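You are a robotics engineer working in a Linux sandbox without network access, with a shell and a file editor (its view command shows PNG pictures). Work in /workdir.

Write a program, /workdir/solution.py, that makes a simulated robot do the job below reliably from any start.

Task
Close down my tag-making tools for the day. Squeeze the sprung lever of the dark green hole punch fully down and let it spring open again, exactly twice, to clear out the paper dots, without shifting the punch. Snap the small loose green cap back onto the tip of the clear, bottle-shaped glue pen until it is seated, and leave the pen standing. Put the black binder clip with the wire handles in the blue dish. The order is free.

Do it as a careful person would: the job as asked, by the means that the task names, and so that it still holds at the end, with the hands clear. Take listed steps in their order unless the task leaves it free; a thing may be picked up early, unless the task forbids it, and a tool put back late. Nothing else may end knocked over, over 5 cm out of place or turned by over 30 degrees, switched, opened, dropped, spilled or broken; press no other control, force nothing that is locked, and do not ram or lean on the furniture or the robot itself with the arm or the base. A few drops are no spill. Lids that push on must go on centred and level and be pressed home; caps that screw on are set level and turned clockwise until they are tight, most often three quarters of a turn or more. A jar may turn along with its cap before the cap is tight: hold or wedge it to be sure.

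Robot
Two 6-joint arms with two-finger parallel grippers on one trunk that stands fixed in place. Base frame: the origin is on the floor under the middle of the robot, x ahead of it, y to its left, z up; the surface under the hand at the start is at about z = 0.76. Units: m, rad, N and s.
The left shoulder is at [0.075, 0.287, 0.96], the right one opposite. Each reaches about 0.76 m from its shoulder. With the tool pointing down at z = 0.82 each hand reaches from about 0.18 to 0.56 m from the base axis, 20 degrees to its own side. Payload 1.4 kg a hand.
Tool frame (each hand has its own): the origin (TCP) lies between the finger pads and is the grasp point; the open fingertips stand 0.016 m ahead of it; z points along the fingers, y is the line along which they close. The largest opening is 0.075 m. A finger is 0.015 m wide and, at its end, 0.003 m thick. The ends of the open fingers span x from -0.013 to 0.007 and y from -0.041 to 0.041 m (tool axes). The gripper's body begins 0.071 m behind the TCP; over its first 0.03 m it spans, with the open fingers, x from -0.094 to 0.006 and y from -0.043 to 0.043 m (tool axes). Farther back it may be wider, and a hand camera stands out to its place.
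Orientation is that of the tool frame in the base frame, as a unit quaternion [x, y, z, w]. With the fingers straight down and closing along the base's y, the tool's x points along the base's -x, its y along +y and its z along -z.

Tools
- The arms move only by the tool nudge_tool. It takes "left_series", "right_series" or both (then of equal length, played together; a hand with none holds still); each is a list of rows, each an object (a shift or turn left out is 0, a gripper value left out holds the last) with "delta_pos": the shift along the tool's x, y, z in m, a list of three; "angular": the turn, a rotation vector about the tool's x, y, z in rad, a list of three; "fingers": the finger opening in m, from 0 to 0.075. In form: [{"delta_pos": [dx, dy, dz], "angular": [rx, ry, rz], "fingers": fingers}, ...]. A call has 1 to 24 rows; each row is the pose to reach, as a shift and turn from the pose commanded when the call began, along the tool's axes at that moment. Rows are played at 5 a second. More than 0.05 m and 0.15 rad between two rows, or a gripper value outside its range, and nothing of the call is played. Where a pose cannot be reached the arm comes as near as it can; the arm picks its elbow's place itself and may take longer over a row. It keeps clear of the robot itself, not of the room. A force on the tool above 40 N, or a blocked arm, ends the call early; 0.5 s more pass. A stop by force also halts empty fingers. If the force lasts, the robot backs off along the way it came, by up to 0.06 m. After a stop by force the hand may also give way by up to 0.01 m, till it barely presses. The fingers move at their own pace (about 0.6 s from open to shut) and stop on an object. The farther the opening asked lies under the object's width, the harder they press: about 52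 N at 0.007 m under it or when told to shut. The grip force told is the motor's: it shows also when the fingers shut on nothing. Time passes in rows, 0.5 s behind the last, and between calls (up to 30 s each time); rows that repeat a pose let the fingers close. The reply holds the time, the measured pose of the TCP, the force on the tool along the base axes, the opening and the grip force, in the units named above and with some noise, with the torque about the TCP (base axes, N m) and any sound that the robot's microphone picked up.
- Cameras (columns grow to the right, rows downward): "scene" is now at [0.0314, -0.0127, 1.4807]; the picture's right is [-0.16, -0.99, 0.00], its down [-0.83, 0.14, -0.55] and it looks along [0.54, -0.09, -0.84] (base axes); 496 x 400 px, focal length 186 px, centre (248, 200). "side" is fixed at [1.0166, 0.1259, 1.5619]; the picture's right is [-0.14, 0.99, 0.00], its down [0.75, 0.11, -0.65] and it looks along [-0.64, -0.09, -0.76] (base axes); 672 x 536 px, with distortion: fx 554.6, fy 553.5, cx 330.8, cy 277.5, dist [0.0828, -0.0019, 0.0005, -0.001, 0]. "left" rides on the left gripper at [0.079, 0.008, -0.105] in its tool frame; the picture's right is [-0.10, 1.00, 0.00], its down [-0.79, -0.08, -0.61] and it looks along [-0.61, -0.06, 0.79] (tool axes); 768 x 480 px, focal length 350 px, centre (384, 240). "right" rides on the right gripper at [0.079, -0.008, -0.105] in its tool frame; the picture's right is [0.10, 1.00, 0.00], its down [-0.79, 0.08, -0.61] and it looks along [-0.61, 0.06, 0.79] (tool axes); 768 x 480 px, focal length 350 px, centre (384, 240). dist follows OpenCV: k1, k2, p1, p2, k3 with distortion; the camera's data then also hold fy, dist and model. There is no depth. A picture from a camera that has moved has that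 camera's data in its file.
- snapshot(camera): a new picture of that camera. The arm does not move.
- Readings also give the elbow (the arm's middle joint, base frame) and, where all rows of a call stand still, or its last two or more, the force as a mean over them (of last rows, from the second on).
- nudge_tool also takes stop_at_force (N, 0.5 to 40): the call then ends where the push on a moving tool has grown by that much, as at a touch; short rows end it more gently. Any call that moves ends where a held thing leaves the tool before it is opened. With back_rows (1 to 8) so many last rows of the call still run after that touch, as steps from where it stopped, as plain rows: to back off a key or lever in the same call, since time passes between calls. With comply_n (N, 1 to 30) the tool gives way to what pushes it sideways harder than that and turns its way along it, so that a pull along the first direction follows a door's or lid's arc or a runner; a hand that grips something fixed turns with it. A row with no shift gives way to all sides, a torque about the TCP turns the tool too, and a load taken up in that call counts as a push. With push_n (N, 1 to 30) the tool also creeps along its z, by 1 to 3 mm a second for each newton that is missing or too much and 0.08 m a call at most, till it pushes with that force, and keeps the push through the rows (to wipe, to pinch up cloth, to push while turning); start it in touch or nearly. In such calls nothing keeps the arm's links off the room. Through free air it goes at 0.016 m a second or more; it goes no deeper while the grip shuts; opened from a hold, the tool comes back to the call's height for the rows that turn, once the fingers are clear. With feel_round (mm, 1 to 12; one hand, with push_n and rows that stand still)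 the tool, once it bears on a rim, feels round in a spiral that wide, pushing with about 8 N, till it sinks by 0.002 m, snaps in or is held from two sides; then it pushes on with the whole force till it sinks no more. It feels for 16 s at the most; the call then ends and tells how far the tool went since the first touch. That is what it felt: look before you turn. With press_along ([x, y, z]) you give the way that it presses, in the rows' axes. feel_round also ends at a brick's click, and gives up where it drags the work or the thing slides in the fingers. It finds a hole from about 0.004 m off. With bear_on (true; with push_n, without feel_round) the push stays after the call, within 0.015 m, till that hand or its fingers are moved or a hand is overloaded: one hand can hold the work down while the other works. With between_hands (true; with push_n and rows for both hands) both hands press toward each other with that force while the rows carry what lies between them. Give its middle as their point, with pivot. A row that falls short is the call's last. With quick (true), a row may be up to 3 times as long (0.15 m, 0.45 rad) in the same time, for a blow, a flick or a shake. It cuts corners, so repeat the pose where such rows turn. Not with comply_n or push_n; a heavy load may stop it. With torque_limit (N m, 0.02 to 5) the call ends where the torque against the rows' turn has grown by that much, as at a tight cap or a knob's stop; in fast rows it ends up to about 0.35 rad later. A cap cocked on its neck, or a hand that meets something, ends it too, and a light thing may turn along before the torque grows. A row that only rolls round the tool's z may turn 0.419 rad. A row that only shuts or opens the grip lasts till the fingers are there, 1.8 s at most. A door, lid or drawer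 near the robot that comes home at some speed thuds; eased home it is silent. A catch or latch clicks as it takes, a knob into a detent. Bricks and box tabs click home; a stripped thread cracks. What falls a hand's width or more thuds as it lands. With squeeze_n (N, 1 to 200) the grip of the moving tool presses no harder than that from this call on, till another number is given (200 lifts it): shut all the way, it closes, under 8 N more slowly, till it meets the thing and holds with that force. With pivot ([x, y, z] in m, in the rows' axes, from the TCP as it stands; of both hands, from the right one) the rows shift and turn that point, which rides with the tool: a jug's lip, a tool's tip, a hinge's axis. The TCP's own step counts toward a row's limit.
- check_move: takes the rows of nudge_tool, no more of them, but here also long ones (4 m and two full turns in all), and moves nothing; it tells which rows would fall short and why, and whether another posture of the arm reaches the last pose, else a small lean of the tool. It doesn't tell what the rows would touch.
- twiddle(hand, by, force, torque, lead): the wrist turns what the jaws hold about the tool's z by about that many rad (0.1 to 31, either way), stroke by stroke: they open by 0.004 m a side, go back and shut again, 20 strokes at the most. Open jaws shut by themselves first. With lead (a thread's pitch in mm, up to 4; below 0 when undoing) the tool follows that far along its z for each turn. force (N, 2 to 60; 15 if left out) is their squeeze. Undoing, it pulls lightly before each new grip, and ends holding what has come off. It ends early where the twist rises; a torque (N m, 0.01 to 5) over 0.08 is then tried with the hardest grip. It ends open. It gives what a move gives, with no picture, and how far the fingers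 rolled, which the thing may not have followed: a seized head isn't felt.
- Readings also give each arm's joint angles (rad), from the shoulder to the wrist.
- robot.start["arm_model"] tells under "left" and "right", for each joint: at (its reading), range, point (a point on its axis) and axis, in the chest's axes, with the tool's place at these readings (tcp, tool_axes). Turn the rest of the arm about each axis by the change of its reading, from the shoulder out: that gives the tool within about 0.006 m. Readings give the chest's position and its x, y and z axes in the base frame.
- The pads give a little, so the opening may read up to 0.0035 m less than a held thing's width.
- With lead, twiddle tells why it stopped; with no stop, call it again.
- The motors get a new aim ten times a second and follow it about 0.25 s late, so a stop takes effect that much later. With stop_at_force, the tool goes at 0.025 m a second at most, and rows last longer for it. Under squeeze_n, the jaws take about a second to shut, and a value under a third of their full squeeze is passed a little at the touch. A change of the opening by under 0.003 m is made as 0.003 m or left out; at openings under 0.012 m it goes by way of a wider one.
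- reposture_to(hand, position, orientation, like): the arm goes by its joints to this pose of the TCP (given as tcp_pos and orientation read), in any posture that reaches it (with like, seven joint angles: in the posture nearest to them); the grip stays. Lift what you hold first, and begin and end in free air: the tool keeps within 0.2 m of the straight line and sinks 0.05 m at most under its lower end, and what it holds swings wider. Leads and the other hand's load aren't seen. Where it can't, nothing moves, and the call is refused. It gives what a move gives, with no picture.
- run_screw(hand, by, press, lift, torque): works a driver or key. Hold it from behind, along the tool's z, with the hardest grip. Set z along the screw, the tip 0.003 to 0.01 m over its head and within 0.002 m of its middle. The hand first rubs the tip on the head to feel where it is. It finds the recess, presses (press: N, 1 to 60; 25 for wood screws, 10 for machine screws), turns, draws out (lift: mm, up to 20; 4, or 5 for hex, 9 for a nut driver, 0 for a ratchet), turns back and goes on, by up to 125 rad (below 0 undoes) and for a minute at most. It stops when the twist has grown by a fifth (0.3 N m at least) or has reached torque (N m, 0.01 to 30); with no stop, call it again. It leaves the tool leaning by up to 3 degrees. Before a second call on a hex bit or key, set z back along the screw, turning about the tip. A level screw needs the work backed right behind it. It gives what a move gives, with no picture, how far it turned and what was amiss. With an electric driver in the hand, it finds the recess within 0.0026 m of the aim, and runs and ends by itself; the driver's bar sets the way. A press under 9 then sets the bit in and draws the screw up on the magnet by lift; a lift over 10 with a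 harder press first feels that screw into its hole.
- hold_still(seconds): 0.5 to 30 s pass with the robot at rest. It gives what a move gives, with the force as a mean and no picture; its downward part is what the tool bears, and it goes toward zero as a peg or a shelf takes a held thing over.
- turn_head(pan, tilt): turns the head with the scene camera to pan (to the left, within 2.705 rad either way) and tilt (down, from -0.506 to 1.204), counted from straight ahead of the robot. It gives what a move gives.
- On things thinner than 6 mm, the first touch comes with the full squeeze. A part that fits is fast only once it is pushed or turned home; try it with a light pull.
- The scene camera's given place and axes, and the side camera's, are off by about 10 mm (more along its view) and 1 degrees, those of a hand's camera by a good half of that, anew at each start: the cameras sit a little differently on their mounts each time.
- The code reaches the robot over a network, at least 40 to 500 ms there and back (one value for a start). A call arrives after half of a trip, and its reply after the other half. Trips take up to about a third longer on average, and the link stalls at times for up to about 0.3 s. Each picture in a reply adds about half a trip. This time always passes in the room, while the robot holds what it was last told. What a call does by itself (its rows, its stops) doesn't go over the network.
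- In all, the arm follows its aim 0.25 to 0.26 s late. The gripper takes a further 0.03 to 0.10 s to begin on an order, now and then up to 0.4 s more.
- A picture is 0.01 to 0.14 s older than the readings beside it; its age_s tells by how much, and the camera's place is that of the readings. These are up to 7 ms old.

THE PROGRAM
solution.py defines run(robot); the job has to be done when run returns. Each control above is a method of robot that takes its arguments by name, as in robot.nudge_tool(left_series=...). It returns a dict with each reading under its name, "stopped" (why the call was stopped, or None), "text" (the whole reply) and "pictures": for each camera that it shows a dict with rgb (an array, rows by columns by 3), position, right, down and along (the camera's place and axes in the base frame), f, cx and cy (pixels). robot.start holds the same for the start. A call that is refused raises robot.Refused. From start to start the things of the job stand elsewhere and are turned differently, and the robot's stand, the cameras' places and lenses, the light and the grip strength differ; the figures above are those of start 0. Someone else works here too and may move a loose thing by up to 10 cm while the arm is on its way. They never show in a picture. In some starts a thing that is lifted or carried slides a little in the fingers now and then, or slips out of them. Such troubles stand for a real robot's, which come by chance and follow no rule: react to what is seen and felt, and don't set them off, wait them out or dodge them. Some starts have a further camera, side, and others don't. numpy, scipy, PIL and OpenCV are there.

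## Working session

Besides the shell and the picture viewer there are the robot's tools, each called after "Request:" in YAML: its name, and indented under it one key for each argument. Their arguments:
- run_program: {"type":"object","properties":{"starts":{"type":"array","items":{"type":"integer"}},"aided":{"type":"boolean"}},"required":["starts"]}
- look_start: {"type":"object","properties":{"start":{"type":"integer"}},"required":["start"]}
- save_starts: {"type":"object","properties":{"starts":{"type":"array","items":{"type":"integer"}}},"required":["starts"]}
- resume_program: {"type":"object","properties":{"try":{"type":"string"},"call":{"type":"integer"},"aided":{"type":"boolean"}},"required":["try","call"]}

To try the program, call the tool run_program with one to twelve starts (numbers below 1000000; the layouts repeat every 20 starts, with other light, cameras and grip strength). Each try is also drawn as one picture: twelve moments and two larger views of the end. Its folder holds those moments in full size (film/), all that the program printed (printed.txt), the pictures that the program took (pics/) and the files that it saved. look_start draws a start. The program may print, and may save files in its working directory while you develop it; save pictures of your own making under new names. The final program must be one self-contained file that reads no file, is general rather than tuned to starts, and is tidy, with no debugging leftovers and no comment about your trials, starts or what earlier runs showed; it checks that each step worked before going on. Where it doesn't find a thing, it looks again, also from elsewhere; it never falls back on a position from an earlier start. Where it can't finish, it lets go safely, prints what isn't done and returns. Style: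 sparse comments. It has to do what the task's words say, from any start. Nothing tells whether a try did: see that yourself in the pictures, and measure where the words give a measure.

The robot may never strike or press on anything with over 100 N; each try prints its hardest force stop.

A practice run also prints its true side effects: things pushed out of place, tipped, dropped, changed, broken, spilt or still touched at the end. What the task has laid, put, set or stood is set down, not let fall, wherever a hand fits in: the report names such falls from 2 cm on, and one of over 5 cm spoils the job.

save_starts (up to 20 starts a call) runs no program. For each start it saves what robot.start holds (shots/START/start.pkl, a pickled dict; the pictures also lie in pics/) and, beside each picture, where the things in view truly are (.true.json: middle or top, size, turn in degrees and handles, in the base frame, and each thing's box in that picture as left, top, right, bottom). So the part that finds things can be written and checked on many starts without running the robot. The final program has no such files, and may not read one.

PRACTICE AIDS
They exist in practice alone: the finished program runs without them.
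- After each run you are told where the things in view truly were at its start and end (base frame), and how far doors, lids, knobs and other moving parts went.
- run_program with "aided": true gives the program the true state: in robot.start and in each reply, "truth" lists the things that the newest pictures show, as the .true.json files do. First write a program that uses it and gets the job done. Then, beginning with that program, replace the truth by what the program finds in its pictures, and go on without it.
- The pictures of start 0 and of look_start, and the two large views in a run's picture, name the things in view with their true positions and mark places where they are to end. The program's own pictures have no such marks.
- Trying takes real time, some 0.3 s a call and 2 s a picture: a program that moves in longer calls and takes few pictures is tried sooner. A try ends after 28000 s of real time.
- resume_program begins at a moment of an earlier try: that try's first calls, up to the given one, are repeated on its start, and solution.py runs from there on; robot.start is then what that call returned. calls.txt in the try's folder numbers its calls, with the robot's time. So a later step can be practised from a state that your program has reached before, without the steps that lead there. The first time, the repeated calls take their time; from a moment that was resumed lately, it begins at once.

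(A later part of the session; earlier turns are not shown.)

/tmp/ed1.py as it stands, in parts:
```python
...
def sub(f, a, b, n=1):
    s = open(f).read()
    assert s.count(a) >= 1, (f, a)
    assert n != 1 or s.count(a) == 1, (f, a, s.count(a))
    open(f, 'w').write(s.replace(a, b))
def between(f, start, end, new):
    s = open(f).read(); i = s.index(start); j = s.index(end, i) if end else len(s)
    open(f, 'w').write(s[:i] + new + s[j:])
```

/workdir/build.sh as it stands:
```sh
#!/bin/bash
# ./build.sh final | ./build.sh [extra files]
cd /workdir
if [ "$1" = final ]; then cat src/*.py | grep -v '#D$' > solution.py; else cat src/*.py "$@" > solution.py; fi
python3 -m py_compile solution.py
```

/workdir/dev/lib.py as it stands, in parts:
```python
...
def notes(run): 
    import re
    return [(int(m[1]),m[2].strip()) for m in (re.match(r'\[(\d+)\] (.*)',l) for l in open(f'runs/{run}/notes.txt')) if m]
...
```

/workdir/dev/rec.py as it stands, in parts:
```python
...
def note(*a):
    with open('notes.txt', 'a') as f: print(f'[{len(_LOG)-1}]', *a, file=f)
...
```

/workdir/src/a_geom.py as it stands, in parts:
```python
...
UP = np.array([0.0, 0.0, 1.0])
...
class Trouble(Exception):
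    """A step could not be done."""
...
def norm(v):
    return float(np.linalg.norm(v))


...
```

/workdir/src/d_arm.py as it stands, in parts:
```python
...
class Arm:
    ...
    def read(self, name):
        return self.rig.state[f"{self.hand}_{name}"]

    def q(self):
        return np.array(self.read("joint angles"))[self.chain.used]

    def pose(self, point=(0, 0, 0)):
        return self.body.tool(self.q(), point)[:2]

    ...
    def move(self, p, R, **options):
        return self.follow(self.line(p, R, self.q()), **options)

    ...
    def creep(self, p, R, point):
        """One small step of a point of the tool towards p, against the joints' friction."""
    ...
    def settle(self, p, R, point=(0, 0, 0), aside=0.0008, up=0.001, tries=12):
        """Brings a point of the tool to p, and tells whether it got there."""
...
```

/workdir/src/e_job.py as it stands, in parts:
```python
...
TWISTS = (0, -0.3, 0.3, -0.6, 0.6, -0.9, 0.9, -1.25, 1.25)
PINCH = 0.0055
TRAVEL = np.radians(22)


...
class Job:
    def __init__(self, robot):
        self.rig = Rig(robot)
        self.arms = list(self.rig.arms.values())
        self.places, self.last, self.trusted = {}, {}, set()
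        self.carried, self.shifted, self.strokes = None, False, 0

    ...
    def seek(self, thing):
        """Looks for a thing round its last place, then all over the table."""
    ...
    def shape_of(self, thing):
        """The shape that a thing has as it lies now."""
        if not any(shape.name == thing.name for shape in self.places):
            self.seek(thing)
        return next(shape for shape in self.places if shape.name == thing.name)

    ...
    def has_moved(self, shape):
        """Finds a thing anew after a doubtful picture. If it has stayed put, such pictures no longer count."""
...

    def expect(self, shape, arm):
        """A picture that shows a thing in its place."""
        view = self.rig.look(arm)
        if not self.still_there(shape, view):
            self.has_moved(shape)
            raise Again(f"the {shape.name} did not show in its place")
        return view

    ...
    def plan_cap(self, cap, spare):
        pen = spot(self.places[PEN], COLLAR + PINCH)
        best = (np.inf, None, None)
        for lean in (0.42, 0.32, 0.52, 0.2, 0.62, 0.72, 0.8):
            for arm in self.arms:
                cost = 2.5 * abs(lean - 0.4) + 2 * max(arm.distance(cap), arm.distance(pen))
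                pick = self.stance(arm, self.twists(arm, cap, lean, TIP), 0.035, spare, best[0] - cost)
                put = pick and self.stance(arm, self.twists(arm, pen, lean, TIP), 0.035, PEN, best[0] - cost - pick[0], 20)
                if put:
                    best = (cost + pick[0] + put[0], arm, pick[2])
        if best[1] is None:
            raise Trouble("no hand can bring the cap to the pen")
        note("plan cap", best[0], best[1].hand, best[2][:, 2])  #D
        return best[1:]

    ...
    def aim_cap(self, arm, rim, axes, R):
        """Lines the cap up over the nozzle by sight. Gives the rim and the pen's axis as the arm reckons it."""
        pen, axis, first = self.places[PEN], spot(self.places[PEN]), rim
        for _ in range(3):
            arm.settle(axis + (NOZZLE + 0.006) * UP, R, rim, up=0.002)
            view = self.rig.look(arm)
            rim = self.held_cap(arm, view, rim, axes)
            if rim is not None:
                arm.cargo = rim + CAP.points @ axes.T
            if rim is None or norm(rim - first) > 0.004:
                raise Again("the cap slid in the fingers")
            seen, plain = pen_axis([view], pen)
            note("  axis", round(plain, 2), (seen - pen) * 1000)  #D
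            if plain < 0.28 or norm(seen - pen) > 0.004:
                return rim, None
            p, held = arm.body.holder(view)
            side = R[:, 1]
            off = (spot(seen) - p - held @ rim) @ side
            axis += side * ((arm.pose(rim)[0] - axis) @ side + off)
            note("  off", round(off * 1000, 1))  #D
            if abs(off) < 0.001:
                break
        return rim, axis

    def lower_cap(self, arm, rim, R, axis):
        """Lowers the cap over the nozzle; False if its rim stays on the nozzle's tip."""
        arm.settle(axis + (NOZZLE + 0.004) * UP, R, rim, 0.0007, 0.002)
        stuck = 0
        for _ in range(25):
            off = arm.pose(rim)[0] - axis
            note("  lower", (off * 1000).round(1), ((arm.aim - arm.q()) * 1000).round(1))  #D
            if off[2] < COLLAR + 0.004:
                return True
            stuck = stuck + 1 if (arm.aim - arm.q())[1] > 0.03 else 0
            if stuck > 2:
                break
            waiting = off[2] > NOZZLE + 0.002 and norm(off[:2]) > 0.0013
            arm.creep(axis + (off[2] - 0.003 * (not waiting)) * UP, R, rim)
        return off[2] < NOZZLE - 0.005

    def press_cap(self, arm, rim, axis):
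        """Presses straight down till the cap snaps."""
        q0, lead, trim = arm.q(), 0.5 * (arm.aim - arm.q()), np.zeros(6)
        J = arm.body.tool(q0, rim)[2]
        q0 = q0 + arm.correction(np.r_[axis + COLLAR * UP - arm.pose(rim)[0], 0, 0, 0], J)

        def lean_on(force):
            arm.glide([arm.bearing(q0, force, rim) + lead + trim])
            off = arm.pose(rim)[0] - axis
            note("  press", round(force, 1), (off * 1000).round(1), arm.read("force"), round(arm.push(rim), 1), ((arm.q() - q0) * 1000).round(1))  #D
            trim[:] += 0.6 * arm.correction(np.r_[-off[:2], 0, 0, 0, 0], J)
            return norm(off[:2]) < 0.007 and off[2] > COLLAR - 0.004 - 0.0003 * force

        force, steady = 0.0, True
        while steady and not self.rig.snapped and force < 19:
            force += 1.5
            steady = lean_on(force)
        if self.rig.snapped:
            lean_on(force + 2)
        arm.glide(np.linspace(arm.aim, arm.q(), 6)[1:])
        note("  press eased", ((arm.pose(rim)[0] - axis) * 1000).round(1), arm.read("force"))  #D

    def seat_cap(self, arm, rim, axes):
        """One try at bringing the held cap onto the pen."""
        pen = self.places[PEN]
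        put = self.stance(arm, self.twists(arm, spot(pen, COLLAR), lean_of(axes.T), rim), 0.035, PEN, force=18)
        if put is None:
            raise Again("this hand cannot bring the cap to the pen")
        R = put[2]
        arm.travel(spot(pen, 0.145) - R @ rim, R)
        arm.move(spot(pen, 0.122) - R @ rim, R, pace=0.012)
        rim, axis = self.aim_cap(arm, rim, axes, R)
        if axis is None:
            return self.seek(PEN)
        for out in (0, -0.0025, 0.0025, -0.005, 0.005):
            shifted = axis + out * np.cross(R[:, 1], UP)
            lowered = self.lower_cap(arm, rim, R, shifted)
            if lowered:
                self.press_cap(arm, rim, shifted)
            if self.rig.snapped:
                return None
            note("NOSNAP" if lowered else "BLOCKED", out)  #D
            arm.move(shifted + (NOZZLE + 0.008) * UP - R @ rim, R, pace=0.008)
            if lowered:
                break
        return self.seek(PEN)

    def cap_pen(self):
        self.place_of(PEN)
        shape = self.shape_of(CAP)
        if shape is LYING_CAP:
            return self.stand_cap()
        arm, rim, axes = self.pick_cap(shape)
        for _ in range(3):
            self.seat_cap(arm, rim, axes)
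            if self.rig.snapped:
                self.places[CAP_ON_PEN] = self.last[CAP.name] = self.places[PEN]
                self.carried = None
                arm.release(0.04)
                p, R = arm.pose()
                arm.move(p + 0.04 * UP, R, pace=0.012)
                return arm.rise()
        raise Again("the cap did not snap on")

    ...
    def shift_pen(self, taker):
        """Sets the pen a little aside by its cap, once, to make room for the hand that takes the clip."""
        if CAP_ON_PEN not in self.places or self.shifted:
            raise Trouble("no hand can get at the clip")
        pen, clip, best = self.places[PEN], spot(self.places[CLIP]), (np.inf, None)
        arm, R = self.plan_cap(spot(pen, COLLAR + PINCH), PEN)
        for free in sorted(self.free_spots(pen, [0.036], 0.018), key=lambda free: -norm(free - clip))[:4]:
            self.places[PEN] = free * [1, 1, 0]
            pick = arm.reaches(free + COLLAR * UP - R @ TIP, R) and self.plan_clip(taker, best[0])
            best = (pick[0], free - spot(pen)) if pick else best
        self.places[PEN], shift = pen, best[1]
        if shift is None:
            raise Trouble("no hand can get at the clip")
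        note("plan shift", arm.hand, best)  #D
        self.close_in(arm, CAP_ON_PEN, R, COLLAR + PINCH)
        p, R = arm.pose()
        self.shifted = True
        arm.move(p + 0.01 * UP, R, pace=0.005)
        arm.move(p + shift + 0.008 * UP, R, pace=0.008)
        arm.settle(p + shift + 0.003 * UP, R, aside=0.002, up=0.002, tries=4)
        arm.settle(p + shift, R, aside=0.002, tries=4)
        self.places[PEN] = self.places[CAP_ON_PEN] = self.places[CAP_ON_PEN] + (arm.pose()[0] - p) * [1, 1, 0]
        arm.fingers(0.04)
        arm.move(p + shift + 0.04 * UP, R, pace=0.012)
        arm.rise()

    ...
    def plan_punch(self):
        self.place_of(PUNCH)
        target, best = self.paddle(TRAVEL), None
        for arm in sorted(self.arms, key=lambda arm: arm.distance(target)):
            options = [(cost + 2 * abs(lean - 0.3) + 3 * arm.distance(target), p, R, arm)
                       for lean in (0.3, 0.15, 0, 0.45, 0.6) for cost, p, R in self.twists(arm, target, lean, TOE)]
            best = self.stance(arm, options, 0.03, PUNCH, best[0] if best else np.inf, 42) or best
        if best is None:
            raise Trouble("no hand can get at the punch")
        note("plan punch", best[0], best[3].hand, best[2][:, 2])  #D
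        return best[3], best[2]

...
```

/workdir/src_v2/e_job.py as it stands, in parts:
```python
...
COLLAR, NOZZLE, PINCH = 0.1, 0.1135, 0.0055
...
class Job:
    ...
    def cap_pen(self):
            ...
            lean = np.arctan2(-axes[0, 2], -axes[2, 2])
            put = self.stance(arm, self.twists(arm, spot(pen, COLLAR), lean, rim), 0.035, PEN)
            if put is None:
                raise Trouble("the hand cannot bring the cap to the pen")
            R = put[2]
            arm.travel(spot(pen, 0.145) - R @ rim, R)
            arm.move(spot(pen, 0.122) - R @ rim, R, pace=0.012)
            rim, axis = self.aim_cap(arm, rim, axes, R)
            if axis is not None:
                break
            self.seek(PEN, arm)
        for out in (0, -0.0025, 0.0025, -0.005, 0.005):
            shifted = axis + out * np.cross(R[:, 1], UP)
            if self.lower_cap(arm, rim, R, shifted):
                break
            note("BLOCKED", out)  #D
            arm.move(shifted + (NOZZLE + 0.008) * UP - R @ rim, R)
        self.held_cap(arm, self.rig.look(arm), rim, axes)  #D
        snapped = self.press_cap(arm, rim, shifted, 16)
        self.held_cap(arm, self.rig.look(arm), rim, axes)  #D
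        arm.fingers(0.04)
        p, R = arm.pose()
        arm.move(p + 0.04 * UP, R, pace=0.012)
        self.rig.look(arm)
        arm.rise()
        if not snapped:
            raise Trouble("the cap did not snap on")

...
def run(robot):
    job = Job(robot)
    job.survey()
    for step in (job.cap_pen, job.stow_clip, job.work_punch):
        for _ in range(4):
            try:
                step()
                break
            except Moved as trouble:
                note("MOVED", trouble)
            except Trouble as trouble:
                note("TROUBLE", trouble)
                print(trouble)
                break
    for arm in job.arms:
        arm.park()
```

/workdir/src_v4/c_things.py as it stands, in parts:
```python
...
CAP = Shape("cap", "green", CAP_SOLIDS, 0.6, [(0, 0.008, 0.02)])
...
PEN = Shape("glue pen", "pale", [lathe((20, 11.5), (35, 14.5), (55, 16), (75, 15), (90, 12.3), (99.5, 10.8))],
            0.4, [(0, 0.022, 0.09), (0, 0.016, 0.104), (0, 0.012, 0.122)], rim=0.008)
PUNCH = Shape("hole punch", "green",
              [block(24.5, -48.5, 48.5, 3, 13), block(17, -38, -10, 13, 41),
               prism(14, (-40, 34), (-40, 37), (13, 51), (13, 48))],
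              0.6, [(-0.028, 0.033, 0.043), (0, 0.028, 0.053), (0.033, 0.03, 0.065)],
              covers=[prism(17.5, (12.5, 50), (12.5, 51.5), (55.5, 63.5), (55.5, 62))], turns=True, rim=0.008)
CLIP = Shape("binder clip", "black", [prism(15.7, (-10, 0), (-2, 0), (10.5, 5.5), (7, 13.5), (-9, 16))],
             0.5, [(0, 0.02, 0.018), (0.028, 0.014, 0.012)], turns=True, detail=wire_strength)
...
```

```bash
cd /workdir && grep -n -E 'lower|press|off|axis|TRUE|plan cap|held' runs/026_start16/notes.txt | sed -n 1,75p | cut -c1-230
```

```text
1:[3]   TRUE {'glue p': ([0.324, -0.02, 0.817], [0.036, 0.029, 0.114], 79.0), 'binder': ([0.575, 0.052, 0.768], [0.032, 0.053, 0.017], 49.0), 'cap of': ([0.445, 0.021, 0.769], [0.014, 0.014, 0.019], -135.0)}
2:[5]   TRUE {'glue p': ([0.324, -0.02, 0.817], [0.036, 0.029, 0.114], 79.0), 'binder': ([0.575, 0.052, 0.768], [0.032, 0.053, 0.017], 49.0), 'cap of': ([0.445, 0.021, 0.769], [0.014, 0.014, 0.019], -135.0)}
3:[7]   TRUE {'glue p': ([0.324, -0.02, 0.817], [0.036, 0.029, 0.114], 79.0), 'binder': ([0.575, 0.052, 0.768], [0.032, 0.053, 0.017], 49.0), 'cap of': ([0.445, 0.021, 0.769], [0.014, 0.014, 0.019], -135.0)}
4:[9]   TRUE {'glue p': ([0.324, -0.02, 0.817], [0.036, 0.029, 0.114], 79.0), 'binder': ([0.575, 0.052, 0.768], [0.032, 0.053, 0.017], 49.0), 'cap of': ([0.445, 0.021, 0.769], [0.014, 0.014, 0.019], -135.0)}
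5:[11]   TRUE {'glue p': ([0.324, -0.02, 0.817], [0.036, 0.029, 0.114], 79.0), 'binder': ([0.575, 0.052, 0.768], [0.032, 0.053, 0.017], 49.0), 'cap of': ([0.445, 0.021, 0.769], [0.014, 0.014, 0.019], -135.0)}
6:[13]   TRUE {'glue p': ([0.324, -0.02, 0.817], [0.036, 0.029, 0.114], 79.0), 'binder': ([0.575, 0.052, 0.768], [0.032, 0.053, 0.017], 49.0), 'cap of': ([0.445, 0.021, 0.769], [0.014, 0.014, 0.019], -135.0)}
7:[15]   TRUE {'glue p': ([0.324, -0.02, 0.817], [0.036, 0.029, 0.114], 79.0), 'binder': ([0.575, 0.052, 0.768], [0.032, 0.053, 0.017], 49.0), 'cap of': ([0.445, 0.021, 0.769], [0.014, 0.014, 0.019], -135.0)}
8:[17]   TRUE {'glue p': ([0.324, -0.02, 0.817], [0.036, 0.029, 0.114], 79.0), 'binder': ([0.575, 0.052, 0.768], [0.032, 0.053, 0.017], 49.0)}
9:[20]   TRUE {'glue p': ([0.324, -0.02, 0.817], [0.036, 0.029, 0.114], 79.0), 'binder': ([0.575, 0.052, 0.768], [0.032, 0.053, 0.017], 49.0), 'cap of': ([0.445, 0.021, 0.769], [0.014, 0.014, 0.019], -135.0)}
10:[22]   TRUE {'glue p': ([0.324, -0.02, 0.817], [0.036, 0.029, 0.114], 79.0), 'binder': ([0.575, 0.052, 0.768], [0.032, 0.053, 0.017], 49.0), 'cap of': ([0.445, 0.021, 0.769], [0.014, 0.014, 0.019], -135.0)}
11:[24]   TRUE {'glue p': ([0.324, -0.02, 0.817], [0.036, 0.029, 0.114], 79.0), 'binder': ([0.575, 0.052, 0.768], [0.032, 0.053, 0.017], 49.0), 'cap of': ([0.445, 0.021, 0.769], [0.014, 0.014, 0.019], -135.0)}
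12:[26]   TRUE {'glue p': ([0.324, -0.02, 0.817], [0.036, 0.029, 0.114], 79.0), 'binder': ([0.575, 0.052, 0.768], [0.032, 0.053, 0.017], 49.0), 'cap of': ([0.445, 0.021, 0.769], [0.014, 0.014, 0.019], -135.0)}
13:[28]   TRUE {'glue p': ([0.324, -0.02, 0.817], [0.036, 0.029, 0.114], 79.0), 'binder': ([0.575, 0.052, 0.768], [0.032, 0.053, 0.017], 49.0), 'cap of': ([0.445, 0.021, 0.769], [0.014, 0.014, 0.019], -135.0)}
14:[30]   TRUE {'glue p': ([0.324, -0.02, 0.817], [0.036, 0.029, 0.114], 79.0), 'binder': ([0.575, 0.052, 0.768], [0.032, 0.053, 0.017], 49.0)}
15:[32]   TRUE {'glue p': ([0.324, -0.02, 0.817], [0.036, 0.029, 0.114], 79.0), 'binder': ([0.575, 0.052, 0.768], [0.032, 0.053, 0.017], 49.0)}
16:[34]   TRUE {'glue p': ([0.324, -0.02, 0.817], [0.036, 0.029, 0.114], 79.0), 'binder': ([0.575, 0.052, 0.768], [0.032, 0.053, 0.017], 49.0)}
24:[39] plan cap 2.0857932857420773 left [ 0.2837 -0.1359 -0.9492]
25:[41]   TRUE {'glue p': ([0.324, -0.02, 0.817], [0.036, 0.029, 0.114], 79.0), 'binder': ([0.575, 0.052, 0.768], [0.032, 0.053, 0.017], 49.0), 'cap of': ([0.445, 0.021, 0.769], [0.014, 0.014, 0.019], -135.0)}
27:[46]   TRUE {'glue p': ([0.324, -0.02, 0.817], [0.036, 0.029, 0.114], 79.0), 'binder': ([0.575, 0.052, 0.768], [0.032, 0.053, 0.017], 49.0), 'cap of': ([0.445, 0.021, 0.769], [0.014, 0.014, 0.019], -135.0)}
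29:[49]   TRUE {'glue p': ([0.324, -0.02, 0.817], [0.036, 0.029, 0.114], 79.0), 'binder': ([0.575, 0.052, 0.768], [0.032, 0.053, 0.017], 49.0), 'cap of': ([0.445, 0.021, 0.769], [0.014, 0.014, 0.019], -135.0)}
30:[51]   TRUE {'glue p': ([0.324, -0.02, 0.817], [0.036, 0.029, 0.114], 79.0), 'binder': ([0.575, 0.052, 0.768], [0.032, 0.053, 0.017], 49.0), 'cap of': ([0.445, 0.021, 0.769], [0.014, 0.014, 0.019], -135.0)}
31:[53]   TRUE {'glue p': ([0.324, -0.02, 0.817], [0.036, 0.029, 0.114], 79.0), 'binder': ([0.575, 0.052, 0.768], [0.032, 0.053, 0.017], 49.0), 'cap of': ([0.445, 0.021, 0.769], [0.014, 0.014, 0.019], -135.0)}
34:[55] plan cap 0.9745218389469368 left [ 0.3325 -0.2361 -0.9131]
35:[57]   TRUE {'glue p': ([0.324, -0.02, 0.817], [0.036, 0.029, 0.114], 79.0), 'binder': ([0.575, 0.052, 0.768], [0.032, 0.053, 0.017], 49.0), 'cap of': ([0.445, 0.021, 0.769], [0.014, 0.014, 0.019], -135.0)}
37:[61]   TRUE {'glue p': ([0.324, -0.02, 0.817], [0.036, 0.029, 0.114], 79.0), 'binder': ([0.575, 0.052, 0.768], [0.032, 0.053, 0.017], 49.0), 'cap of': ([0.445, 0.021, 0.769], [0.014, 0.014, 0.019], -135.0)}
39:[63]   TRUE {'glue p': ([0.324, -0.02, 0.817], [0.036, 0.029, 0.114], 79.0), 'binder': ([0.575, 0.052, 0.768], [0.032, 0.053, 0.017], 49.0), 'cap of': ([0.445, 0.021, 0.769], [0.014, 0.014, 0.019], -135.0)}
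41:[65]   TRUE {'glue p': ([0.324, -0.02, 0.817], [0.036, 0.029, 0.114], 79.0), 'binder': ([0.575, 0.052, 0.768], [0.032, 0.053, 0.017], 49.0), 'cap of': ([0.445, 0.021, 0.769], [0.014, 0.014, 0.019], -135.0)}
44:[70]   TRUE {'glue p': ([0.324, -0.02, 0.817], [0.036, 0.029, 0.114], 79.0), 'binder': ([0.575, 0.052, 0.768], [0.032, 0.053, 0.017], 49.0), 'cap of': ([0.445, 0.021, 0.77], [0.014, 0.014, 0.019], -136.0)}
45:[70]   held 0.99 [ 0.  -1.1] 0.0112 0.96
48:[80]   TRUE {'glue p': ([0.324, -0.02, 0.817], [0.036, 0.029, 0.114], 79.0), 'binder': ([0.575, 0.052, 0.768], [0.032, 0.053, 0.017], 49.0), 'cap of': ([0.276, 0.058, 0.887], [0.014, 0.014, 0.019], -167.0)}
49:[80]   held 0.96 [ 0.2 -0.2] 0.0112 0.95
50:[80]   axis 0.12 [4.5 5.  0. ]
51:[83]   TRUE {'glue p': ([0.324, -0.02, 0.817], [0.036, 0.029, 0.114], 79.0), 'binder': ([0.575, 0.052, 0.768], [0.032, 0.053, 0.017], 49.0), 'cap of': ([0.261, 0.123, 0.921], [0.014, 0.014, 0.019], 176.0)}
52:[85]   TRUE {'glue p': ([0.324, -0.02, 0.817], [0.036, 0.029, 0.114], 79.0), 'binder': ([0.575, 0.052, 0.768], [0.032, 0.053, 0.017], 49.0), 'cap of': ([0.212, 0.124, 0.921], [0.014, 0.014, 0.019], -149.0)}
53:[87]   TRUE {'glue p': ([0.324, -0.02, 0.817], [0.036, 0.029, 0.114], 79.0), 'binder': ([0.575, 0.052, 0.768], [0.032, 0.053, 0.017], 49.0), 'cap of': ([0.236, 0.038, 0.92], [0.014, 0.014, 0.019], -115.0)}
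56:[92]   TRUE {'glue p': ([0.324, -0.02, 0.817], [0.036, 0.029, 0.114], 79.0), 'binder': ([0.575, 0.052, 0.768], [0.032, 0.053, 0.017], 49.0), 'cap of': ([0.323, -0.018, 0.888], [0.014, 0.014, 0.019], -152.0)}
57:[92]   held 0.97 [-0.1 -0.2] 0.0112 0.96
58:[92]   axis 0.59 [ 0. -1.  0.]
59:[92]   off -0.1
61:[93]   lower [ -0.5  -0.5 119. ] [-2.4 11.7  0.5  3.6 -1.   0.8]
62:[94]   lower [ -1.2   1.6 114.7] [-1.2  5.3  2.7 -5.1 -0.5  0.8]
63:[95]   lower [ -0.6   1.  114.1] [-0.8 12.6  2.6 -8.5 -0.4  0.8]
64:[96]   lower [  0.8  -0.7 113.9] [-0.5 16.9  2.6 -4.6 -0.3  0.8]
65:[97]   lower [  1.8  -1.8 113.2] [-0.1 19.1  2.9  3.  -0.2  0.8]
66:[98]   lower [  2.3  -3.1 113.1] [ 0.3 19.5  8.3  7.7  1.8  0.9]
67:[99]   lower [  2.9  -2.6 113.1] [ 2.3 23.2  8.8 16.   2.3  0.8]
68:[100]   lower [  1.7  -3.  113. ] [-0.6 26.9  9.4 22.4  0.4  0.8]
69:[101]   lower [ -1.1   0.5 108.1] [-1.4 18.9 11.9 13.3  0.9  0.8]
70:[102]   lower [ -1.9   2.7 101.5] [-0.1  9.  10.   8.   1.4  0.8]
71:[103]   press 1.5 [ -2.    2.9 100.4] [-3.6, 3.4, 2.5] 2.9 [-0.7 -3.2  0.5 14.   0.2 -0.1]
72:[104]   press 3.0 [ -1.2   0.6 100.8] [-3.0, 4.2, 3.2] 4.5 [ 1.3 -3.2  0.5  5.   0.2 -0.1]
73:[105]   press 4.5 [  0.7  -0.9 100.6] [-2.9, 2.9, 3.7] 5.8 [-0.7 -1.2  0.5 -5.  -1.8 -0.1]
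74:[106]   press 6.0 [  0.6  -1.4 100. ] [-1.5, 1.8, 5.8] 7.1 [-0.7  1.8 -1.5 -5.  -3.8 -0.1]
75:[107]   press 7.5 [  1.3  -1.6 100.1] [-2.1, 1.9, 7.2] 8.5 [-0.7  1.8 -1.5 -7.  -1.8 -0.1]
76:[108]   press 9.0 [ 0.7 -2.2 99. ] [-4.3, 4.2, 9.1] 9.6 [  1.3   3.8   0.5 -11.   -1.8  -0.1]
77:[109]   press 10.5 [ 1.6 -2.5 99.1] [0.3, -0.4, 10.7] 11.0 [ -0.7   3.8   0.5 -14.   -3.8  -0.1]
78:[110]   press 12.0 [ 1.  -1.9 98.7] [0.1, -1.5, 12.4] 12.3 [ -0.7   3.8   1.5 -12.   -3.8  -0.1]
79:[111]   press 13.5 [-0.4 -0.5 97.6] [0.0, 0.7, 13.4] 13.6 [-0.7  5.8  1.5 -5.  -3.8  3.9]
80:[112]   press 15.0 [-0.8  0.2 97.5] [0.3, -0.9, 15.2] 15.1 [-0.7  5.8  1.5 -2.  -3.8  1.9]
81:[113]   press 16.5 [-2.   0.8 96.8] [-2.0, 0.5, 16.0] 16.4 [-0.7  5.8  3.5  0.  -6.8  1.9]
82:[114]   press 18.0 [-30.6  37.9  53.1] [-2.2, 1.4, 1.7] 2.0 [-0.7 83.8 63.5 59.   0.2  1.9]
83:[115]   press eased [-31.4  38.6  53.5] [-2.7, 2.9, 0.4]
85:[119]   TRUE {'glue p': ([0.385, -0.048, 0.775], [0.036, 0.029, 0.114], 61.0), 'binder': ([0.575, 0.052, 0.768], [0.032, 0.053, 0.017], 49.0), 'cap of': ([0.312, 0.048, 0.921], [0.014, 0.014, 0.019], 172.0)}
86:[121]   TRUE {'glue p': ([0.385, -0.048, 0.775], [0.036, 0.029, 0.114], 61.0), 'binder': ([0.575, 0.052, 0.768], [0.032, 0.053, 0.017], 49.0), 'cap of': ([0.241, 0.078, 0.923], [0.014, 0.014, 0.019], -153.0)}
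87:[123]   TRUE {'glue p': ([0.385, -0.048, 0.775], [0.036, 0.029, 0.114], 61.0), 'binder': ([0.575, 0.052, 0.768], [0.032, 0.053, 0.017], 49.0), 'cap of': ([0.284, -0.036, 0.919], [0.014, 0.014, 0.019], -119.0)}
89:[125]   TRUE {'glue p': ([0.385, -0.048, 0.775], [0.036, 0.029, 0.114], 61.0), 'binder': ([0.575, 0.052, 0.768], [0.032, 0.053, 0.017], 49.0), 'cap of': ([0.266, 0.109, 0.978], [0.014, 0.014, 0.019], -145.0)}
90:[127]   TRUE {'glue p': ([0.385, -0.048, 0.775], [0.036, 0.029, 0.114], 61.0), 'binder': ([0.575, 0.052, 0.768], [0.032, 0.053, 0.017], 49.0), 'cap of': ([0.249, 0.015, 0.946], [0.014, 0.014, 0.019], -134.0)}
91:[129]   TRUE {'glue p': ([0.385, -0.048, 0.775], [0.036, 0.029, 0.114], 61.0), 'binder': ([0.575, 0.052, 0.768], [0.032, 0.053, 0.017], 49.0), 'cap of': ([0.336, -0.087, 0.937], [0.014, 0.014, 0.019], -164.0)}
92:[131]   TRUE {'glue p': ([0.385, -0.048, 0.775], [0.036, 0.029, 0.114], 61.0), 'binder': ([0.575, 0.052, 0.768], [0.032, 0.053, 0.017], 49.0), 'cap of': ([0.46, 0.02, 0.938], [0.014, 0.014, 0.019], -168.0)}
93:[133]   TRUE {'glue p': ([0.385, -0.048, 0.775], [0.036, 0.029, 0.114], 61.0), 'binder': ([0.575, 0.052, 0.768], [0.032, 0.053, 0.017], 49.0), 'cap of': ([0.386, 0.116, 0.958], [0.014, 0.014, 0.019], -165.0)}
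94:[135]   TRUE {'glue p': ([0.385, -0.048, 0.775], [0.036, 0.029, 0.114], 61.0), 'binder': ([0.575, 0.052, 0.768], [0.032, 0.053, 0.017], 49.0), 'cap of': ([0.437, 0.174, 0.968], [0.014, 0.014, 0.019], -117.0)}
95:[137]   TRUE {'glue p': ([0.385, -0.048, 0.775], [0.036, 0.029, 0.114], 61.0), 'binder': ([0.575, 0.052, 0.768], [0.032, 0.053, 0.017], 49.0), 'cap of': ([0.561, 0.16, 0.94], [0.014, 0.014, 0.019], -103.0)}
96:[139]   TRUE {'glue p': ([0.385, -0.048, 0.775], [0.036, 0.029, 0.114], 61.0), 'binder': ([0.575, 0.052, 0.768], [0.032, 0.053, 0.017], 49.0), 'cap of': ([0.545, 0.332, 0.948], [0.014, 0.014, 0.019], -117.0)}
100:[148]   TRUE {'glue p': ([0.385, -0.048, 0.775], [0.036, 0.029, 0.114], 61.0), 'binder': ([0.575, 0.052, 0.768], [0.032, 0.053, 0.017], 49.0), 'cap of': ([0.445, 0.022, 0.769], [0.014, 0.014, 0.019], -141.0)}
101:[150]   TRUE {'glue p': ([0.385, -0.048, 0.775], [0.036, 0.029, 0.114], 61.0), 'binder': ([0.575, 0.052, 0.768], [0.032, 0.053, 0.017], 49.0), 'cap of': ([0.445, 0.022, 0.769], [0.014, 0.014, 0.019], -141.0)}
```

```bash
cd /workdir && cat > dev/t51.py <<'EOF'
import glob,re,sys
import numpy as np
def vec(t,k=0): return np.array([float(x) for x in re.findall(r'\[(.*?)\]',t)[k].replace(',',' ').split()])
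for d in sorted(glob.glob('runs/0*_start*')):
    try: L=[l.split('] ',1)[1].strip() for l in open(d+'/notes.txt') if l.startswith('[')]
    except: continue
    T=None;S=None;fw=None
    for i,l in enumerate(L):
        if l.startswith('TRUE'): T=eval(l[5:])
        if l.startswith('settle'): S=vec(l)
        if l.startswith('plan cap'): hand=l.split()[3]
        if l.startswith('axis'): ax=l
        if l.startswith('off') and T and 'cap of' in T:
            pen=np.array(T['glue p'][0]);cap=np.array(T['cap of'][0])
            f=pen[:2]-[0.075,0.287*(1 if hand=='left' else -1)];f/=np.hypot(*f)
            print(d[5:],hand,'true fwd %.1f'%((cap-pen)[:2]@f*1000),'arm fwd %.1f'%(-S[:2]@f),'true z',round(cap[2]*1000-760-9.5,1),'arm z',round(119.5-S[2],1),'seen fwd %.1f'%(vec(ax)[:2]@f),l)
EOF
python3 dev/t51.py
```

```text
Traceback (most recent call last):
  File "/workdir/dev/t51.py", line 14, in <module>
    pen=np.array(T['glue p'][0]);cap=np.array(T['cap of'][0])
                 ~~~~~~~~~~~^^^
TypeError: 'NoneType' object is not subscriptable
```

```bash
cd /workdir && sed -i "s/and 'cap of' in T:/and 'cap of' in T and T['glue p'][0] and T['cap of'][0]:/" dev/t51.py && python3 dev/t51.py
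```

```text
Traceback (most recent call last):
  File "/workdir/dev/t51.py", line 13, in <module>
    if l.startswith('off') and T and 'cap of' in T and T['glue p'][0] and T['cap of'][0]:
                                                       ~~~~~~~~~~~^^^
TypeError: 'NoneType' object is not subscriptable
```

```bash
cd /workdir && sed -i "s/and T\['glue p'\]\[0\] and T\['cap of'\]\[0\]:/and T['glue p'] and T['cap of'] and T['glue p'][0]:/" dev/t51.py && python3 dev/t51.py
```

```text
019_start15 left true fwd -1.4 arm fwd -0.6 true z 121.5 arm z 120.9 seen fwd -0.4 off 0.9
019_start2 left true fwd -2.0 arm fwd 0.1 true z 121.5 arm z 121.3 seen fwd -0.8 off -0.5
019_start5 right true fwd -0.7 arm fwd 0.8 true z 119.5 arm z 119.3 seen fwd -0.4 off 0.6
019_start8 left true fwd -1.9 arm fwd -0.1 true z 118.5 arm z 119.6 seen fwd -0.2 off 3.3
019_start8 left true fwd -0.6 arm fwd -0.1 true z 118.5 arm z 118.9 seen fwd -0.4 off 0.2
024_start12 right true fwd -0.4 arm fwd -0.3 true z 119.5 arm z 118.7 seen fwd -1.0 off -0.3
024_start2 left true fwd -0.8 arm fwd 0.3 true z 118.5 arm z 119.1 seen fwd -0.8 off 1.1
024_start2 left true fwd -0.6 arm fwd 0.4 true z 118.5 arm z 119.2 seen fwd -0.6 off -0.5
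024_start5 left true fwd -0.9 arm fwd 0.1 true z 117.5 arm z 118.5 seen fwd -0.4 off 2.2
024_start5 left true fwd -0.6 arm fwd 0.4 true z 117.5 arm z 119.5 seen fwd -0.6 off 0.8
024_start8 left true fwd -0.8 arm fwd -0.6 true z 116.5 arm z 117.8 seen fwd -0.1 off 1.3
024_start8 left true fwd -0.8 arm fwd -0.3 true z 116.5 arm z 119.0 seen fwd -0.1 off 1.2
024_start8 left true fwd -0.6 arm fwd 0.3 true z 118.5 arm z 120.2 seen fwd -0.1 off -0.1
026_start14 right true fwd -0.5 arm fwd -0.1 true z 119.5 arm z 121.0 seen fwd -0.3 off 0.8
026_start15 left true fwd -1.5 arm fwd -0.3 true z 120.5 arm z 120.2 seen fwd -0.1 off 1.8
026_start15 left true fwd -1.5 arm fwd -0.5 true z 119.5 arm z 119.2 seen fwd -0.1 off 1.5
026_start15 left true fwd -0.7 arm fwd 0.6 true z 119.5 arm z 119.5 seen fwd -0.1 off -0.6
026_start16 left true fwd -2.2 arm fwd 0.4 true z 118.5 arm z 119.4 seen fwd 0.8 off -0.1
026_start17 left true fwd -1.8 arm fwd -0.6 true z 118.5 arm z 119.0 seen fwd -0.5 off -2.3
026_start17 left true fwd -2.0 arm fwd -0.6 true z 118.5 arm z 118.9 seen fwd -0.5 off -0.8
026_start18 left true fwd 0.0 arm fwd 0.6 true z 118.5 arm z 118.6 seen fwd -0.1 off -0.5
```

```bash
cd /workdir && cat > dev/t52.py <<'EOF'
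import glob,re,sys
import numpy as np
def vec(t,k=0): return np.array([float(x) for x in re.findall(r'\[(.*?)\]',t)[k].replace(',',' ').split()])
A=[]
for d in sorted(glob.glob('runs/0*_start*')):
    if int(d[5:8])<13: continue
    try: L=[l.split('] ',1)[1].strip() for l in open(d+'/notes.txt') if l.startswith('[')]
    except: continue
    seq=[];pr=[]
    for i,l in enumerate(L):
        if l.startswith('find glue pen') and 'None' not in l: pen=vec(l,1)
        if l.startswith('plan cap'): hand=l.split()[3]
        if l.startswith('lower'): seq.append(vec(l))
        if l.startswith('press') and 'eased' not in l: pr.append(vec(l))
    if not seq: continue
    f=pen[:2]-[0.075,0.287*(1 if hand=='left' else -1)];f/=np.hypot(*f)
    print(d[5:].ljust(13),' '.join('%.0f:%.1f'%(s[2],s[:2]@f) for s in seq),'|',' '.join('%.1f'%(s[:2]@f) for s in pr),'z',pr[1][2] if pr else None)
EOF
python3 dev/t52.py
```

```text
Traceback (most recent call last):
  File "/workdir/dev/t52.py", line 11, in <module>
    if l.startswith('find glue pen') and 'None' not in l: pen=vec(l,1)
                                                              ~~~^^^^^
  File "/workdir/dev/t52.py", line 3, in vec
    def vec(t,k=0): return np.array([float(x) for x in re.findall(r'\[(.*?)\]',t)[k].replace(',',' ').split()])
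                                                       ~~~~~~~~~~~~~~~~~~~~~~~~~~^^^
IndexError: list index out of range
```

```bash
cd /workdir && sed -i "s/pen=vec(l,1)/pen=vec(l,-1)/" dev/t52.py && python3 dev/t52.py
```

```text
013_start10   119:-0.4 119:1.1 119:0.6 119:0.8 115:-1.9 111:-2.4 111:-0.2 108:-0.1 106:0.2 104:-0.2 102:0.0 | 0.6 1.1 1.3 0.9 1.2 2.8 1.1 2.4 1.5 -0.0 0.6 -0.5 -0.8 z 100.7
013_start11   118:-0.1 114:-0.7 113:0.1 112:0.3 109:-0.2 107:-0.9 105:-0.6 103:0.9 | 0.7 0.7 1.1 1.5 2.0 1.4 1.6 2.3 0.8 0.4 0.5 z 100.8
013_start12   118:-0.1 115:0.0 111:0.7 108:-0.0 105:-0.1 104:0.2 | -0.6 0.2 0.8 0.7 1.1 1.5 2.2 1.6 1.7 1.7 z 100.1
013_start2    119:-0.6 118:0.2 116:-0.2 113:0.5 110:-1.2 109:-1.5 108:0.1 106:1.6 103:-0.0 | 0.5 -0.2 0.3 -0.5 0.3 0.5 0.5 0.6 1.1 1.3 0.8 z 102.4
013_start4    119:0.2 118:0.1 117:0.3 113:-1.5 113:1.2 110:-0.7 108:-0.6 106:-0.6 106:1.3 102:1.0 | 0.9 2.0 1.4 0.2 -0.3 -1.6 -1.1 -0.5 0.3 -0.5 0.0 z 102.8
013_start9    118:0.2 114:0.1 111:0.6 109:0.8 104:-0.7 102:0.8 | 1.9 2.1 1.3 0.7 -0.4 0.9 0.2 1.7 0.9 1.1 0.9 z 101.7
015_start13   117:-0.7 116:1.3 115:-0.4 114:0.3 110:-1.1 109:-0.4 106:-0.3 105:-0.1 102:-1.1 | 1.1 0.8 1.5 0.7 1.0 1.2 1.2 1.0 0.9 1.7 0.7 z 101.4
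015_start14   118:0.1 118:0.1 113:-1.5 109:0.6 107:-0.8 106:-1.1 104:-0.6 | -0.4 0.9 2.5 3.7 1.9 1.2 0.6 0.9 1.3 -2.7 z 100.6
015_start15   118:-0.4 117:-0.8 117:-0.0 113:-0.5 112:-0.6 109:0.5 110:1.2 105:-1.0 105:-0.6 102:-0.3 | -0.3 1.0 0.6 0.0 0.8 -0.1 0.9 0.7 0.7 1.2 1.3 z 100.5
015_start16   118:0.0 115:-0.5 113:-1.0 111:0.4 108:-0.3 106:-0.5 105:0.8 102:-0.0 | 1.4 0.7 0.4 0.4 0.7 1.1 1.9 1.6 1.1 0.7 1.4 z 101.3
015_start17   119:0.0 118:-0.1 114:-1.1 113:-0.7 110:0.6 109:0.5 107:0.4 102:-1.8 | -0.1 0.6 0.7 1.0 1.0 1.0 0.8 1.0 1.0 1.0 0.5 z 100.9
015_start18   119:0.5 117:0.6 116:0.7 114:0.3 114:0.7 111:-0.3 110:-0.6 106:-0.9 104:-0.6 102:-0.3 | 0.5 1.7 2.0 1.0 1.0 -0.0 0.3 1.0 1.1 0.5 1.2 1.4 1.5 z 100.8
015_start19   119:0.1 117:0.0 114:-0.5 112:-1.0 109:-0.6 109:0.5 104:-0.6 103:-0.5 | 1.3 1.3 0.4 0.3 0.6 0.7 0.7 1.7 2.1 2.0 2.3 1.7 1.3 z 102.6
015_start32   119:0.2 116:-0.6 113:-0.5 110:-0.3 109:-0.1 106:-0.3 104:-0.1 | 1.3 1.5 1.1 1.0 1.1 1.4 1.3 2.0 1.7 0.2 -0.6 z 101.0
015_start40   116:0.1 114:-0.5 114:-0.6 112:-0.1 109:-0.8 106:-0.8 106:0.4 103:0.5 | 1.7 0.7 1.1 1.5 1.0 0.2 1.0 1.3 0.3 0.3 -1.7 z 101.4
017_start10   117:0.3 116:-0.2 114:-0.2 114:-0.4 112:0.1 107:-0.1 106:-0.0 104:0.0 103:-0.1 | 0.4 0.1 -0.2 0.5 0.4 -0.9 -0.9 z 100.7
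017_start13   118:-0.4 114:-0.2 112:-0.1 110:-0.8 108:-0.2 108:1.2 102:-1.3 | -1.0 1.0 1.2 1.3 0.6 0.3 0.9 z 101.2
017_start15   118:-0.0 115:-0.0 110:-1.2 110:-0.1 107:-0.2 105:0.0 103:-0.4 | -0.5 0.1 0.2 0.2 0.0 1.3 0.9 1.0 z 100.1
017_start41   119:-0.0 116:-1.2 114:-0.9 113:-0.3 111:1.1 108:0.7 107:0.2 104:-0.2 102:0.5 | 0.3 0.5 0.5 0.5 1.1 0.7 0.4 0.1 z 99.9
017_start60   116:-0.3 114:-0.2 113:0.5 109:-0.2 109:0.3 104:-0.6 104:-0.3 | 0.8 1.4 1.3 1.1 1.0 1.1 1.2 z 103.1
018_start10   118:0.2 117:-0.0 116:0.0 112:-1.5 108:-0.9 106:-0.4 103:0.1 | 0.5 -0.3 0.4 0.9 -0.7 0.2 0.2 -0.9 z 100.8
018_start50   118:0.1 116:-0.1 116:-0.6 114:0.4 113:1.0 109:-0.1 107:-0.1 107:0.1 103:-1.2 | -0.0 0.8 -0.2 0.0 1.0 -0.3 0.5 1.1 z 100.1
019_start15   117:-0.1 117:1.3 117:1.3 116:-1.7 114:-1.4 111:-1.5 110:-0.6 108:0.8 107:1.9 106:2.1 104:1.7 | 1.0 -0.2 0.8 -0.4 -0.3 0.1 z 99.0
019_start2    118:-0.5 117:-0.1 115:0.4 109:-1.4 107:-1.3 105:-0.5 105:0.6 102:0.6 | 0.6 1.2 0.8 0.3 1.0 0.6 0.6 z 101.5
019_start5    117:0.4 116:0.6 112:-0.4 110:-1.0 109:-0.1 105:-1.1 104:0.6 | -0.0 0.8 0.9 1.6 1.2 0.8 z 100.7
019_start8    119:-0.1 119:0.4 115:-0.5 116:0.2 114:0.8 113:1.0 113:0.7 109:-0.1 108:-0.3 109:0.7 107:0.1 102:0.1 | 0.3 -0.5 1.7 3.1 3.5 0.4 0.5 1.7 z 100.7
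024_start12   119:-0.2 115:-1.4 112:-0.7 110:-1.3 108:0.6 106:0.2 104:0.3 101:-0.0 | -0.2 0.3 0.5 0.3 1.3 z 100.7
024_start2    119:0.2 116:-2.9 114:-2.0 114:-0.9 111:0.3 111:2.2 106:-0.8 105:0.2 103:0.7 | 0.1 0.2 -0.4 0.9 -0.1 0.4 z 101.3
024_start5    119:0.1 118:1.3 117:0.3 116:-0.3 111:-2.0 109:-1.7 107:-1.1 105:-0.0 104:1.4 | 1.8 1.1 1.7 1.7 2.8 1.2 1.4 z 101.6
024_start8    120:-0.4 119:0.0 117:0.0 117:0.8 110:-2.6 109:-0.5 108:-0.4 108:1.1 104:0.6 103:0.3 | 1.6 1.6 0.8 3.2 2.5 1.3 0.9 z 101.5
025_start100  118:0.0 117:-0.3 117:1.1 112:-0.2 112:0.3 108:-0.5 107:-0.6 107:0.0 102:-0.3 | 1.0 0.7 0.9 1.4 2.5 1.5 z 101.3
025_start101  117:0.0 114:-0.5 113:-0.8 113:1.0 110:-0.0 108:-0.6 106:-0.5 104:0.1 | 1.6 0.7 0.7 1.2 1.5 0.8 0.1 z 100.2
025_start103  119:0.1 117:-0.7 113:-0.2 111:-0.0 108:-0.1 105:-0.7 104:0.1 102:-0.2 | 0.4 0.7 0.5 1.9 1.5 1.4 1.7 1.6 z 101.1
025_start104  119:0.4 113:-2.4 113:-2.1 109:-2.0 108:-0.3 108:0.9 106:0.7 105:1.5 102:1.3 | 0.8 1.3 1.5 3.5 -0.1 -0.1 z 101.3
025_start106  119:-0.6 115:-1.4 113:-1.2 110:-0.5 109:0.8 107:0.5 104:-0.2 102:-0.3 | 0.7 1.2 1.5 0.6 0.9 0.4 0.6 z 101.6
025_start107  118:0.7 114:-0.9 112:-1.3 110:-1.8 106:-1.9 104:-1.0 | -0.3 0.3 0.9 2.5 1.9 2.6 1.0 -0.1 z 101.2
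025_start109  115:-0.1 115:2.1 112:0.6 109:-0.0 108:-0.1 106:0.0 103:-0.1 | 0.4 1.4 0.6 1.8 1.1 0.5 0.2 0.4 z 102.2
025_start110  119:0.1 117:-1.2 115:-0.7 114:0.7 108:-0.6 106:-0.8 103:-0.6 | -0.5 -0.1 -0.4 -0.3 0.2 0.0 0.3 -0.6 z 100.7
026_start14   118:-0.1 118:0.9 116:0.6 111:-0.2 111:-0.1 108:-0.9 106:-1.1 102:-1.3 | 0.8 3.2 1.2 0.5 2.7 0.9 0.9 z 101.2
026_start15   119:0.7 115:-0.7 113:-1.2 111:-1.0 109:-0.5 108:1.5 107:2.3 106:1.5 101:-0.9 | 1.6 1.1 0.4 0.4 0.8 0.9 0.8 z 101.4
026_start16   119:0.1 115:-2.0 114:-1.1 114:1.1 113:2.5 113:3.8 113:3.9 113:3.4 108:-1.1 102:-3.3 | -3.5 -1.2 1.1 1.5 2.1 2.1 2.9 2.1 0.1 -0.7 -1.9 -48.7 z 100.8
026_start17   118:-0.3 117:1.2 114:1.1 113:0.8 109:-0.6 108:-0.6 105:-0.9 104:-0.2 102:1.3 | 1.0 1.3 1.1 1.1 0.5 -0.2 0.1 0.8 z 101.0
026_start18   119:0.2 118:0.0 115:-0.9 113:-1.3 109:-0.8 107:-0.1 107:0.5 102:0.3 | 0.5 0.4 1.1 3.5 2.5 1.8 1.1 z 100.8
```

```bash
cd /workdir && cp -r src src_v5 && cat /tmp/ed1.py && cat > /tmp/e60.py <<'EOF'
exec(open('/tmp/ed1.py').read())
f='src/e_job.py'
sub(f,"self.carried, self.shifted, self.strokes = None, False, 0","self.carried, self.shifted, self.misses, self.strokes = None, False, 0, 0")
sub(f,"PINCH = 0.0055\n","PINCH = 0.0055\nSHORT = 0.0014  # a held cap that is lowered falls this much short of where the arm reckons it\n")
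between(f,"    def lower_cap(","    def press_cap(",'''    def lower_cap(self, arm, rim, R, axis):
        """Lowers the cap over the nozzle; False if its rim stays on the nozzle's tip."""
        arm.settle(axis + (NOZZLE + 0.004) * UP, R, rim, 0.0007, 0.002)
        at_tip = 0
        for _ in range(25):
            off = arm.pose(rim)[0] - axis
            note("  lower", (off * 1000).round(1), ((arm.aim - arm.q()) * 1000).round(1))  #D
            at_tip += abs(off[2] - NOZZLE) < 0.002
            if off[2] < COLLAR + 0.004 or at_tip > 3 or (arm.aim - arm.q())[1] > 0.035:
                break
            waiting = off[2] > NOZZLE + 0.002 and norm(off[:2]) > 0.0013
            arm.creep(axis + (off[2] - 0.003 * (not waiting)) * UP, R, rim)
        return off[2] < NOZZLE - 0.005

''')
sub(f,"while steady and not self.rig.snapped and force < 19:","while steady and not self.rig.snapped and force < min(13 + 1.5 * self.misses, 19):")
between(f,"        if axis is None:\n            return self.seek(PEN)","    def cap_pen(",'''        if axis is not None:
            axis += (SHORT + (0, 0.002, -0.002)[self.misses % 3]) * np.cross(R[:, 1], UP)
            if self.lower_cap(arm, rim, R, axis):
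                self.press_cap(arm, rim, axis)
            if self.rig.snapped:
                return
            note("NOSNAP", self.misses)  #D
            self.misses += 1
            arm.move(axis + (NOZZLE + 0.008) * UP - R @ rim, R, pace=0.008)
        self.seek(PEN)

''')
sub(f,"        for _ in range(3):\n            self.seat_cap(","        for _ in range(4):\n            self.seat_cap(")
sub(f,'''    def expect(self, shape, arm):''','''    def give_up(self, why, *shapes):
        """Ends a step that cannot be planned, unless a new look shows one of these things elsewhere."""
        raise (Again if any(self.has_moved(shape) for shape in shapes) else Trouble)(why)

    def expect(self, shape, arm):''')
sub(f,'''raise Trouble("no hand can bring the cap to the pen")''','''self.give_up("no hand can bring the cap to the pen", self.shape_of(CAP), PEN)''')
sub(f,'''raise Trouble("no hand can get at the punch")''','''self.give_up("no hand can get at the punch", PUNCH)''')
sub(f,'''raise Trouble("no hand can get at the clip")''','''self.give_up("no hand can get at the clip", CLIP)''',2)
EOF
python3 /tmp/e60.py && grep -n "give_up" src/e_job.py
```

```text
import re
def sub(f, a, b, n=1):
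    s = open(f).read()
    assert s.count(a) >= 1, (f, a)
    assert n != 1 or s.count(a) == 1, (f, a, s.count(a))
    open(f, 'w').write(s.replace(a, b))
def between(f, start, end, new):
    s = open(f).read(); i = s.index(start); j = s.index(end, i) if end else len(s)
    open(f, 'w').write(s[:i] + new + s[j:])
141:    def give_up(self, why, *shapes):
259:            self.give_up("no hand can bring the cap to the pen", self.shape_of(CAP), PEN)
469:            self.give_up("no hand can get at the clip", CLIP)
478:            self.give_up("no hand can get at the clip", CLIP)
605:            self.give_up("no hand can get at the punch", PUNCH)
```

```bash
cd /workdir && printf '\n\nJob.clip_stowed = lambda s: True\nJob.punched = lambda s: True\n' > dev/caponly.py && ./build.sh dev/rec.py dev/caponly.py && echo ok
```

```text
ok
```

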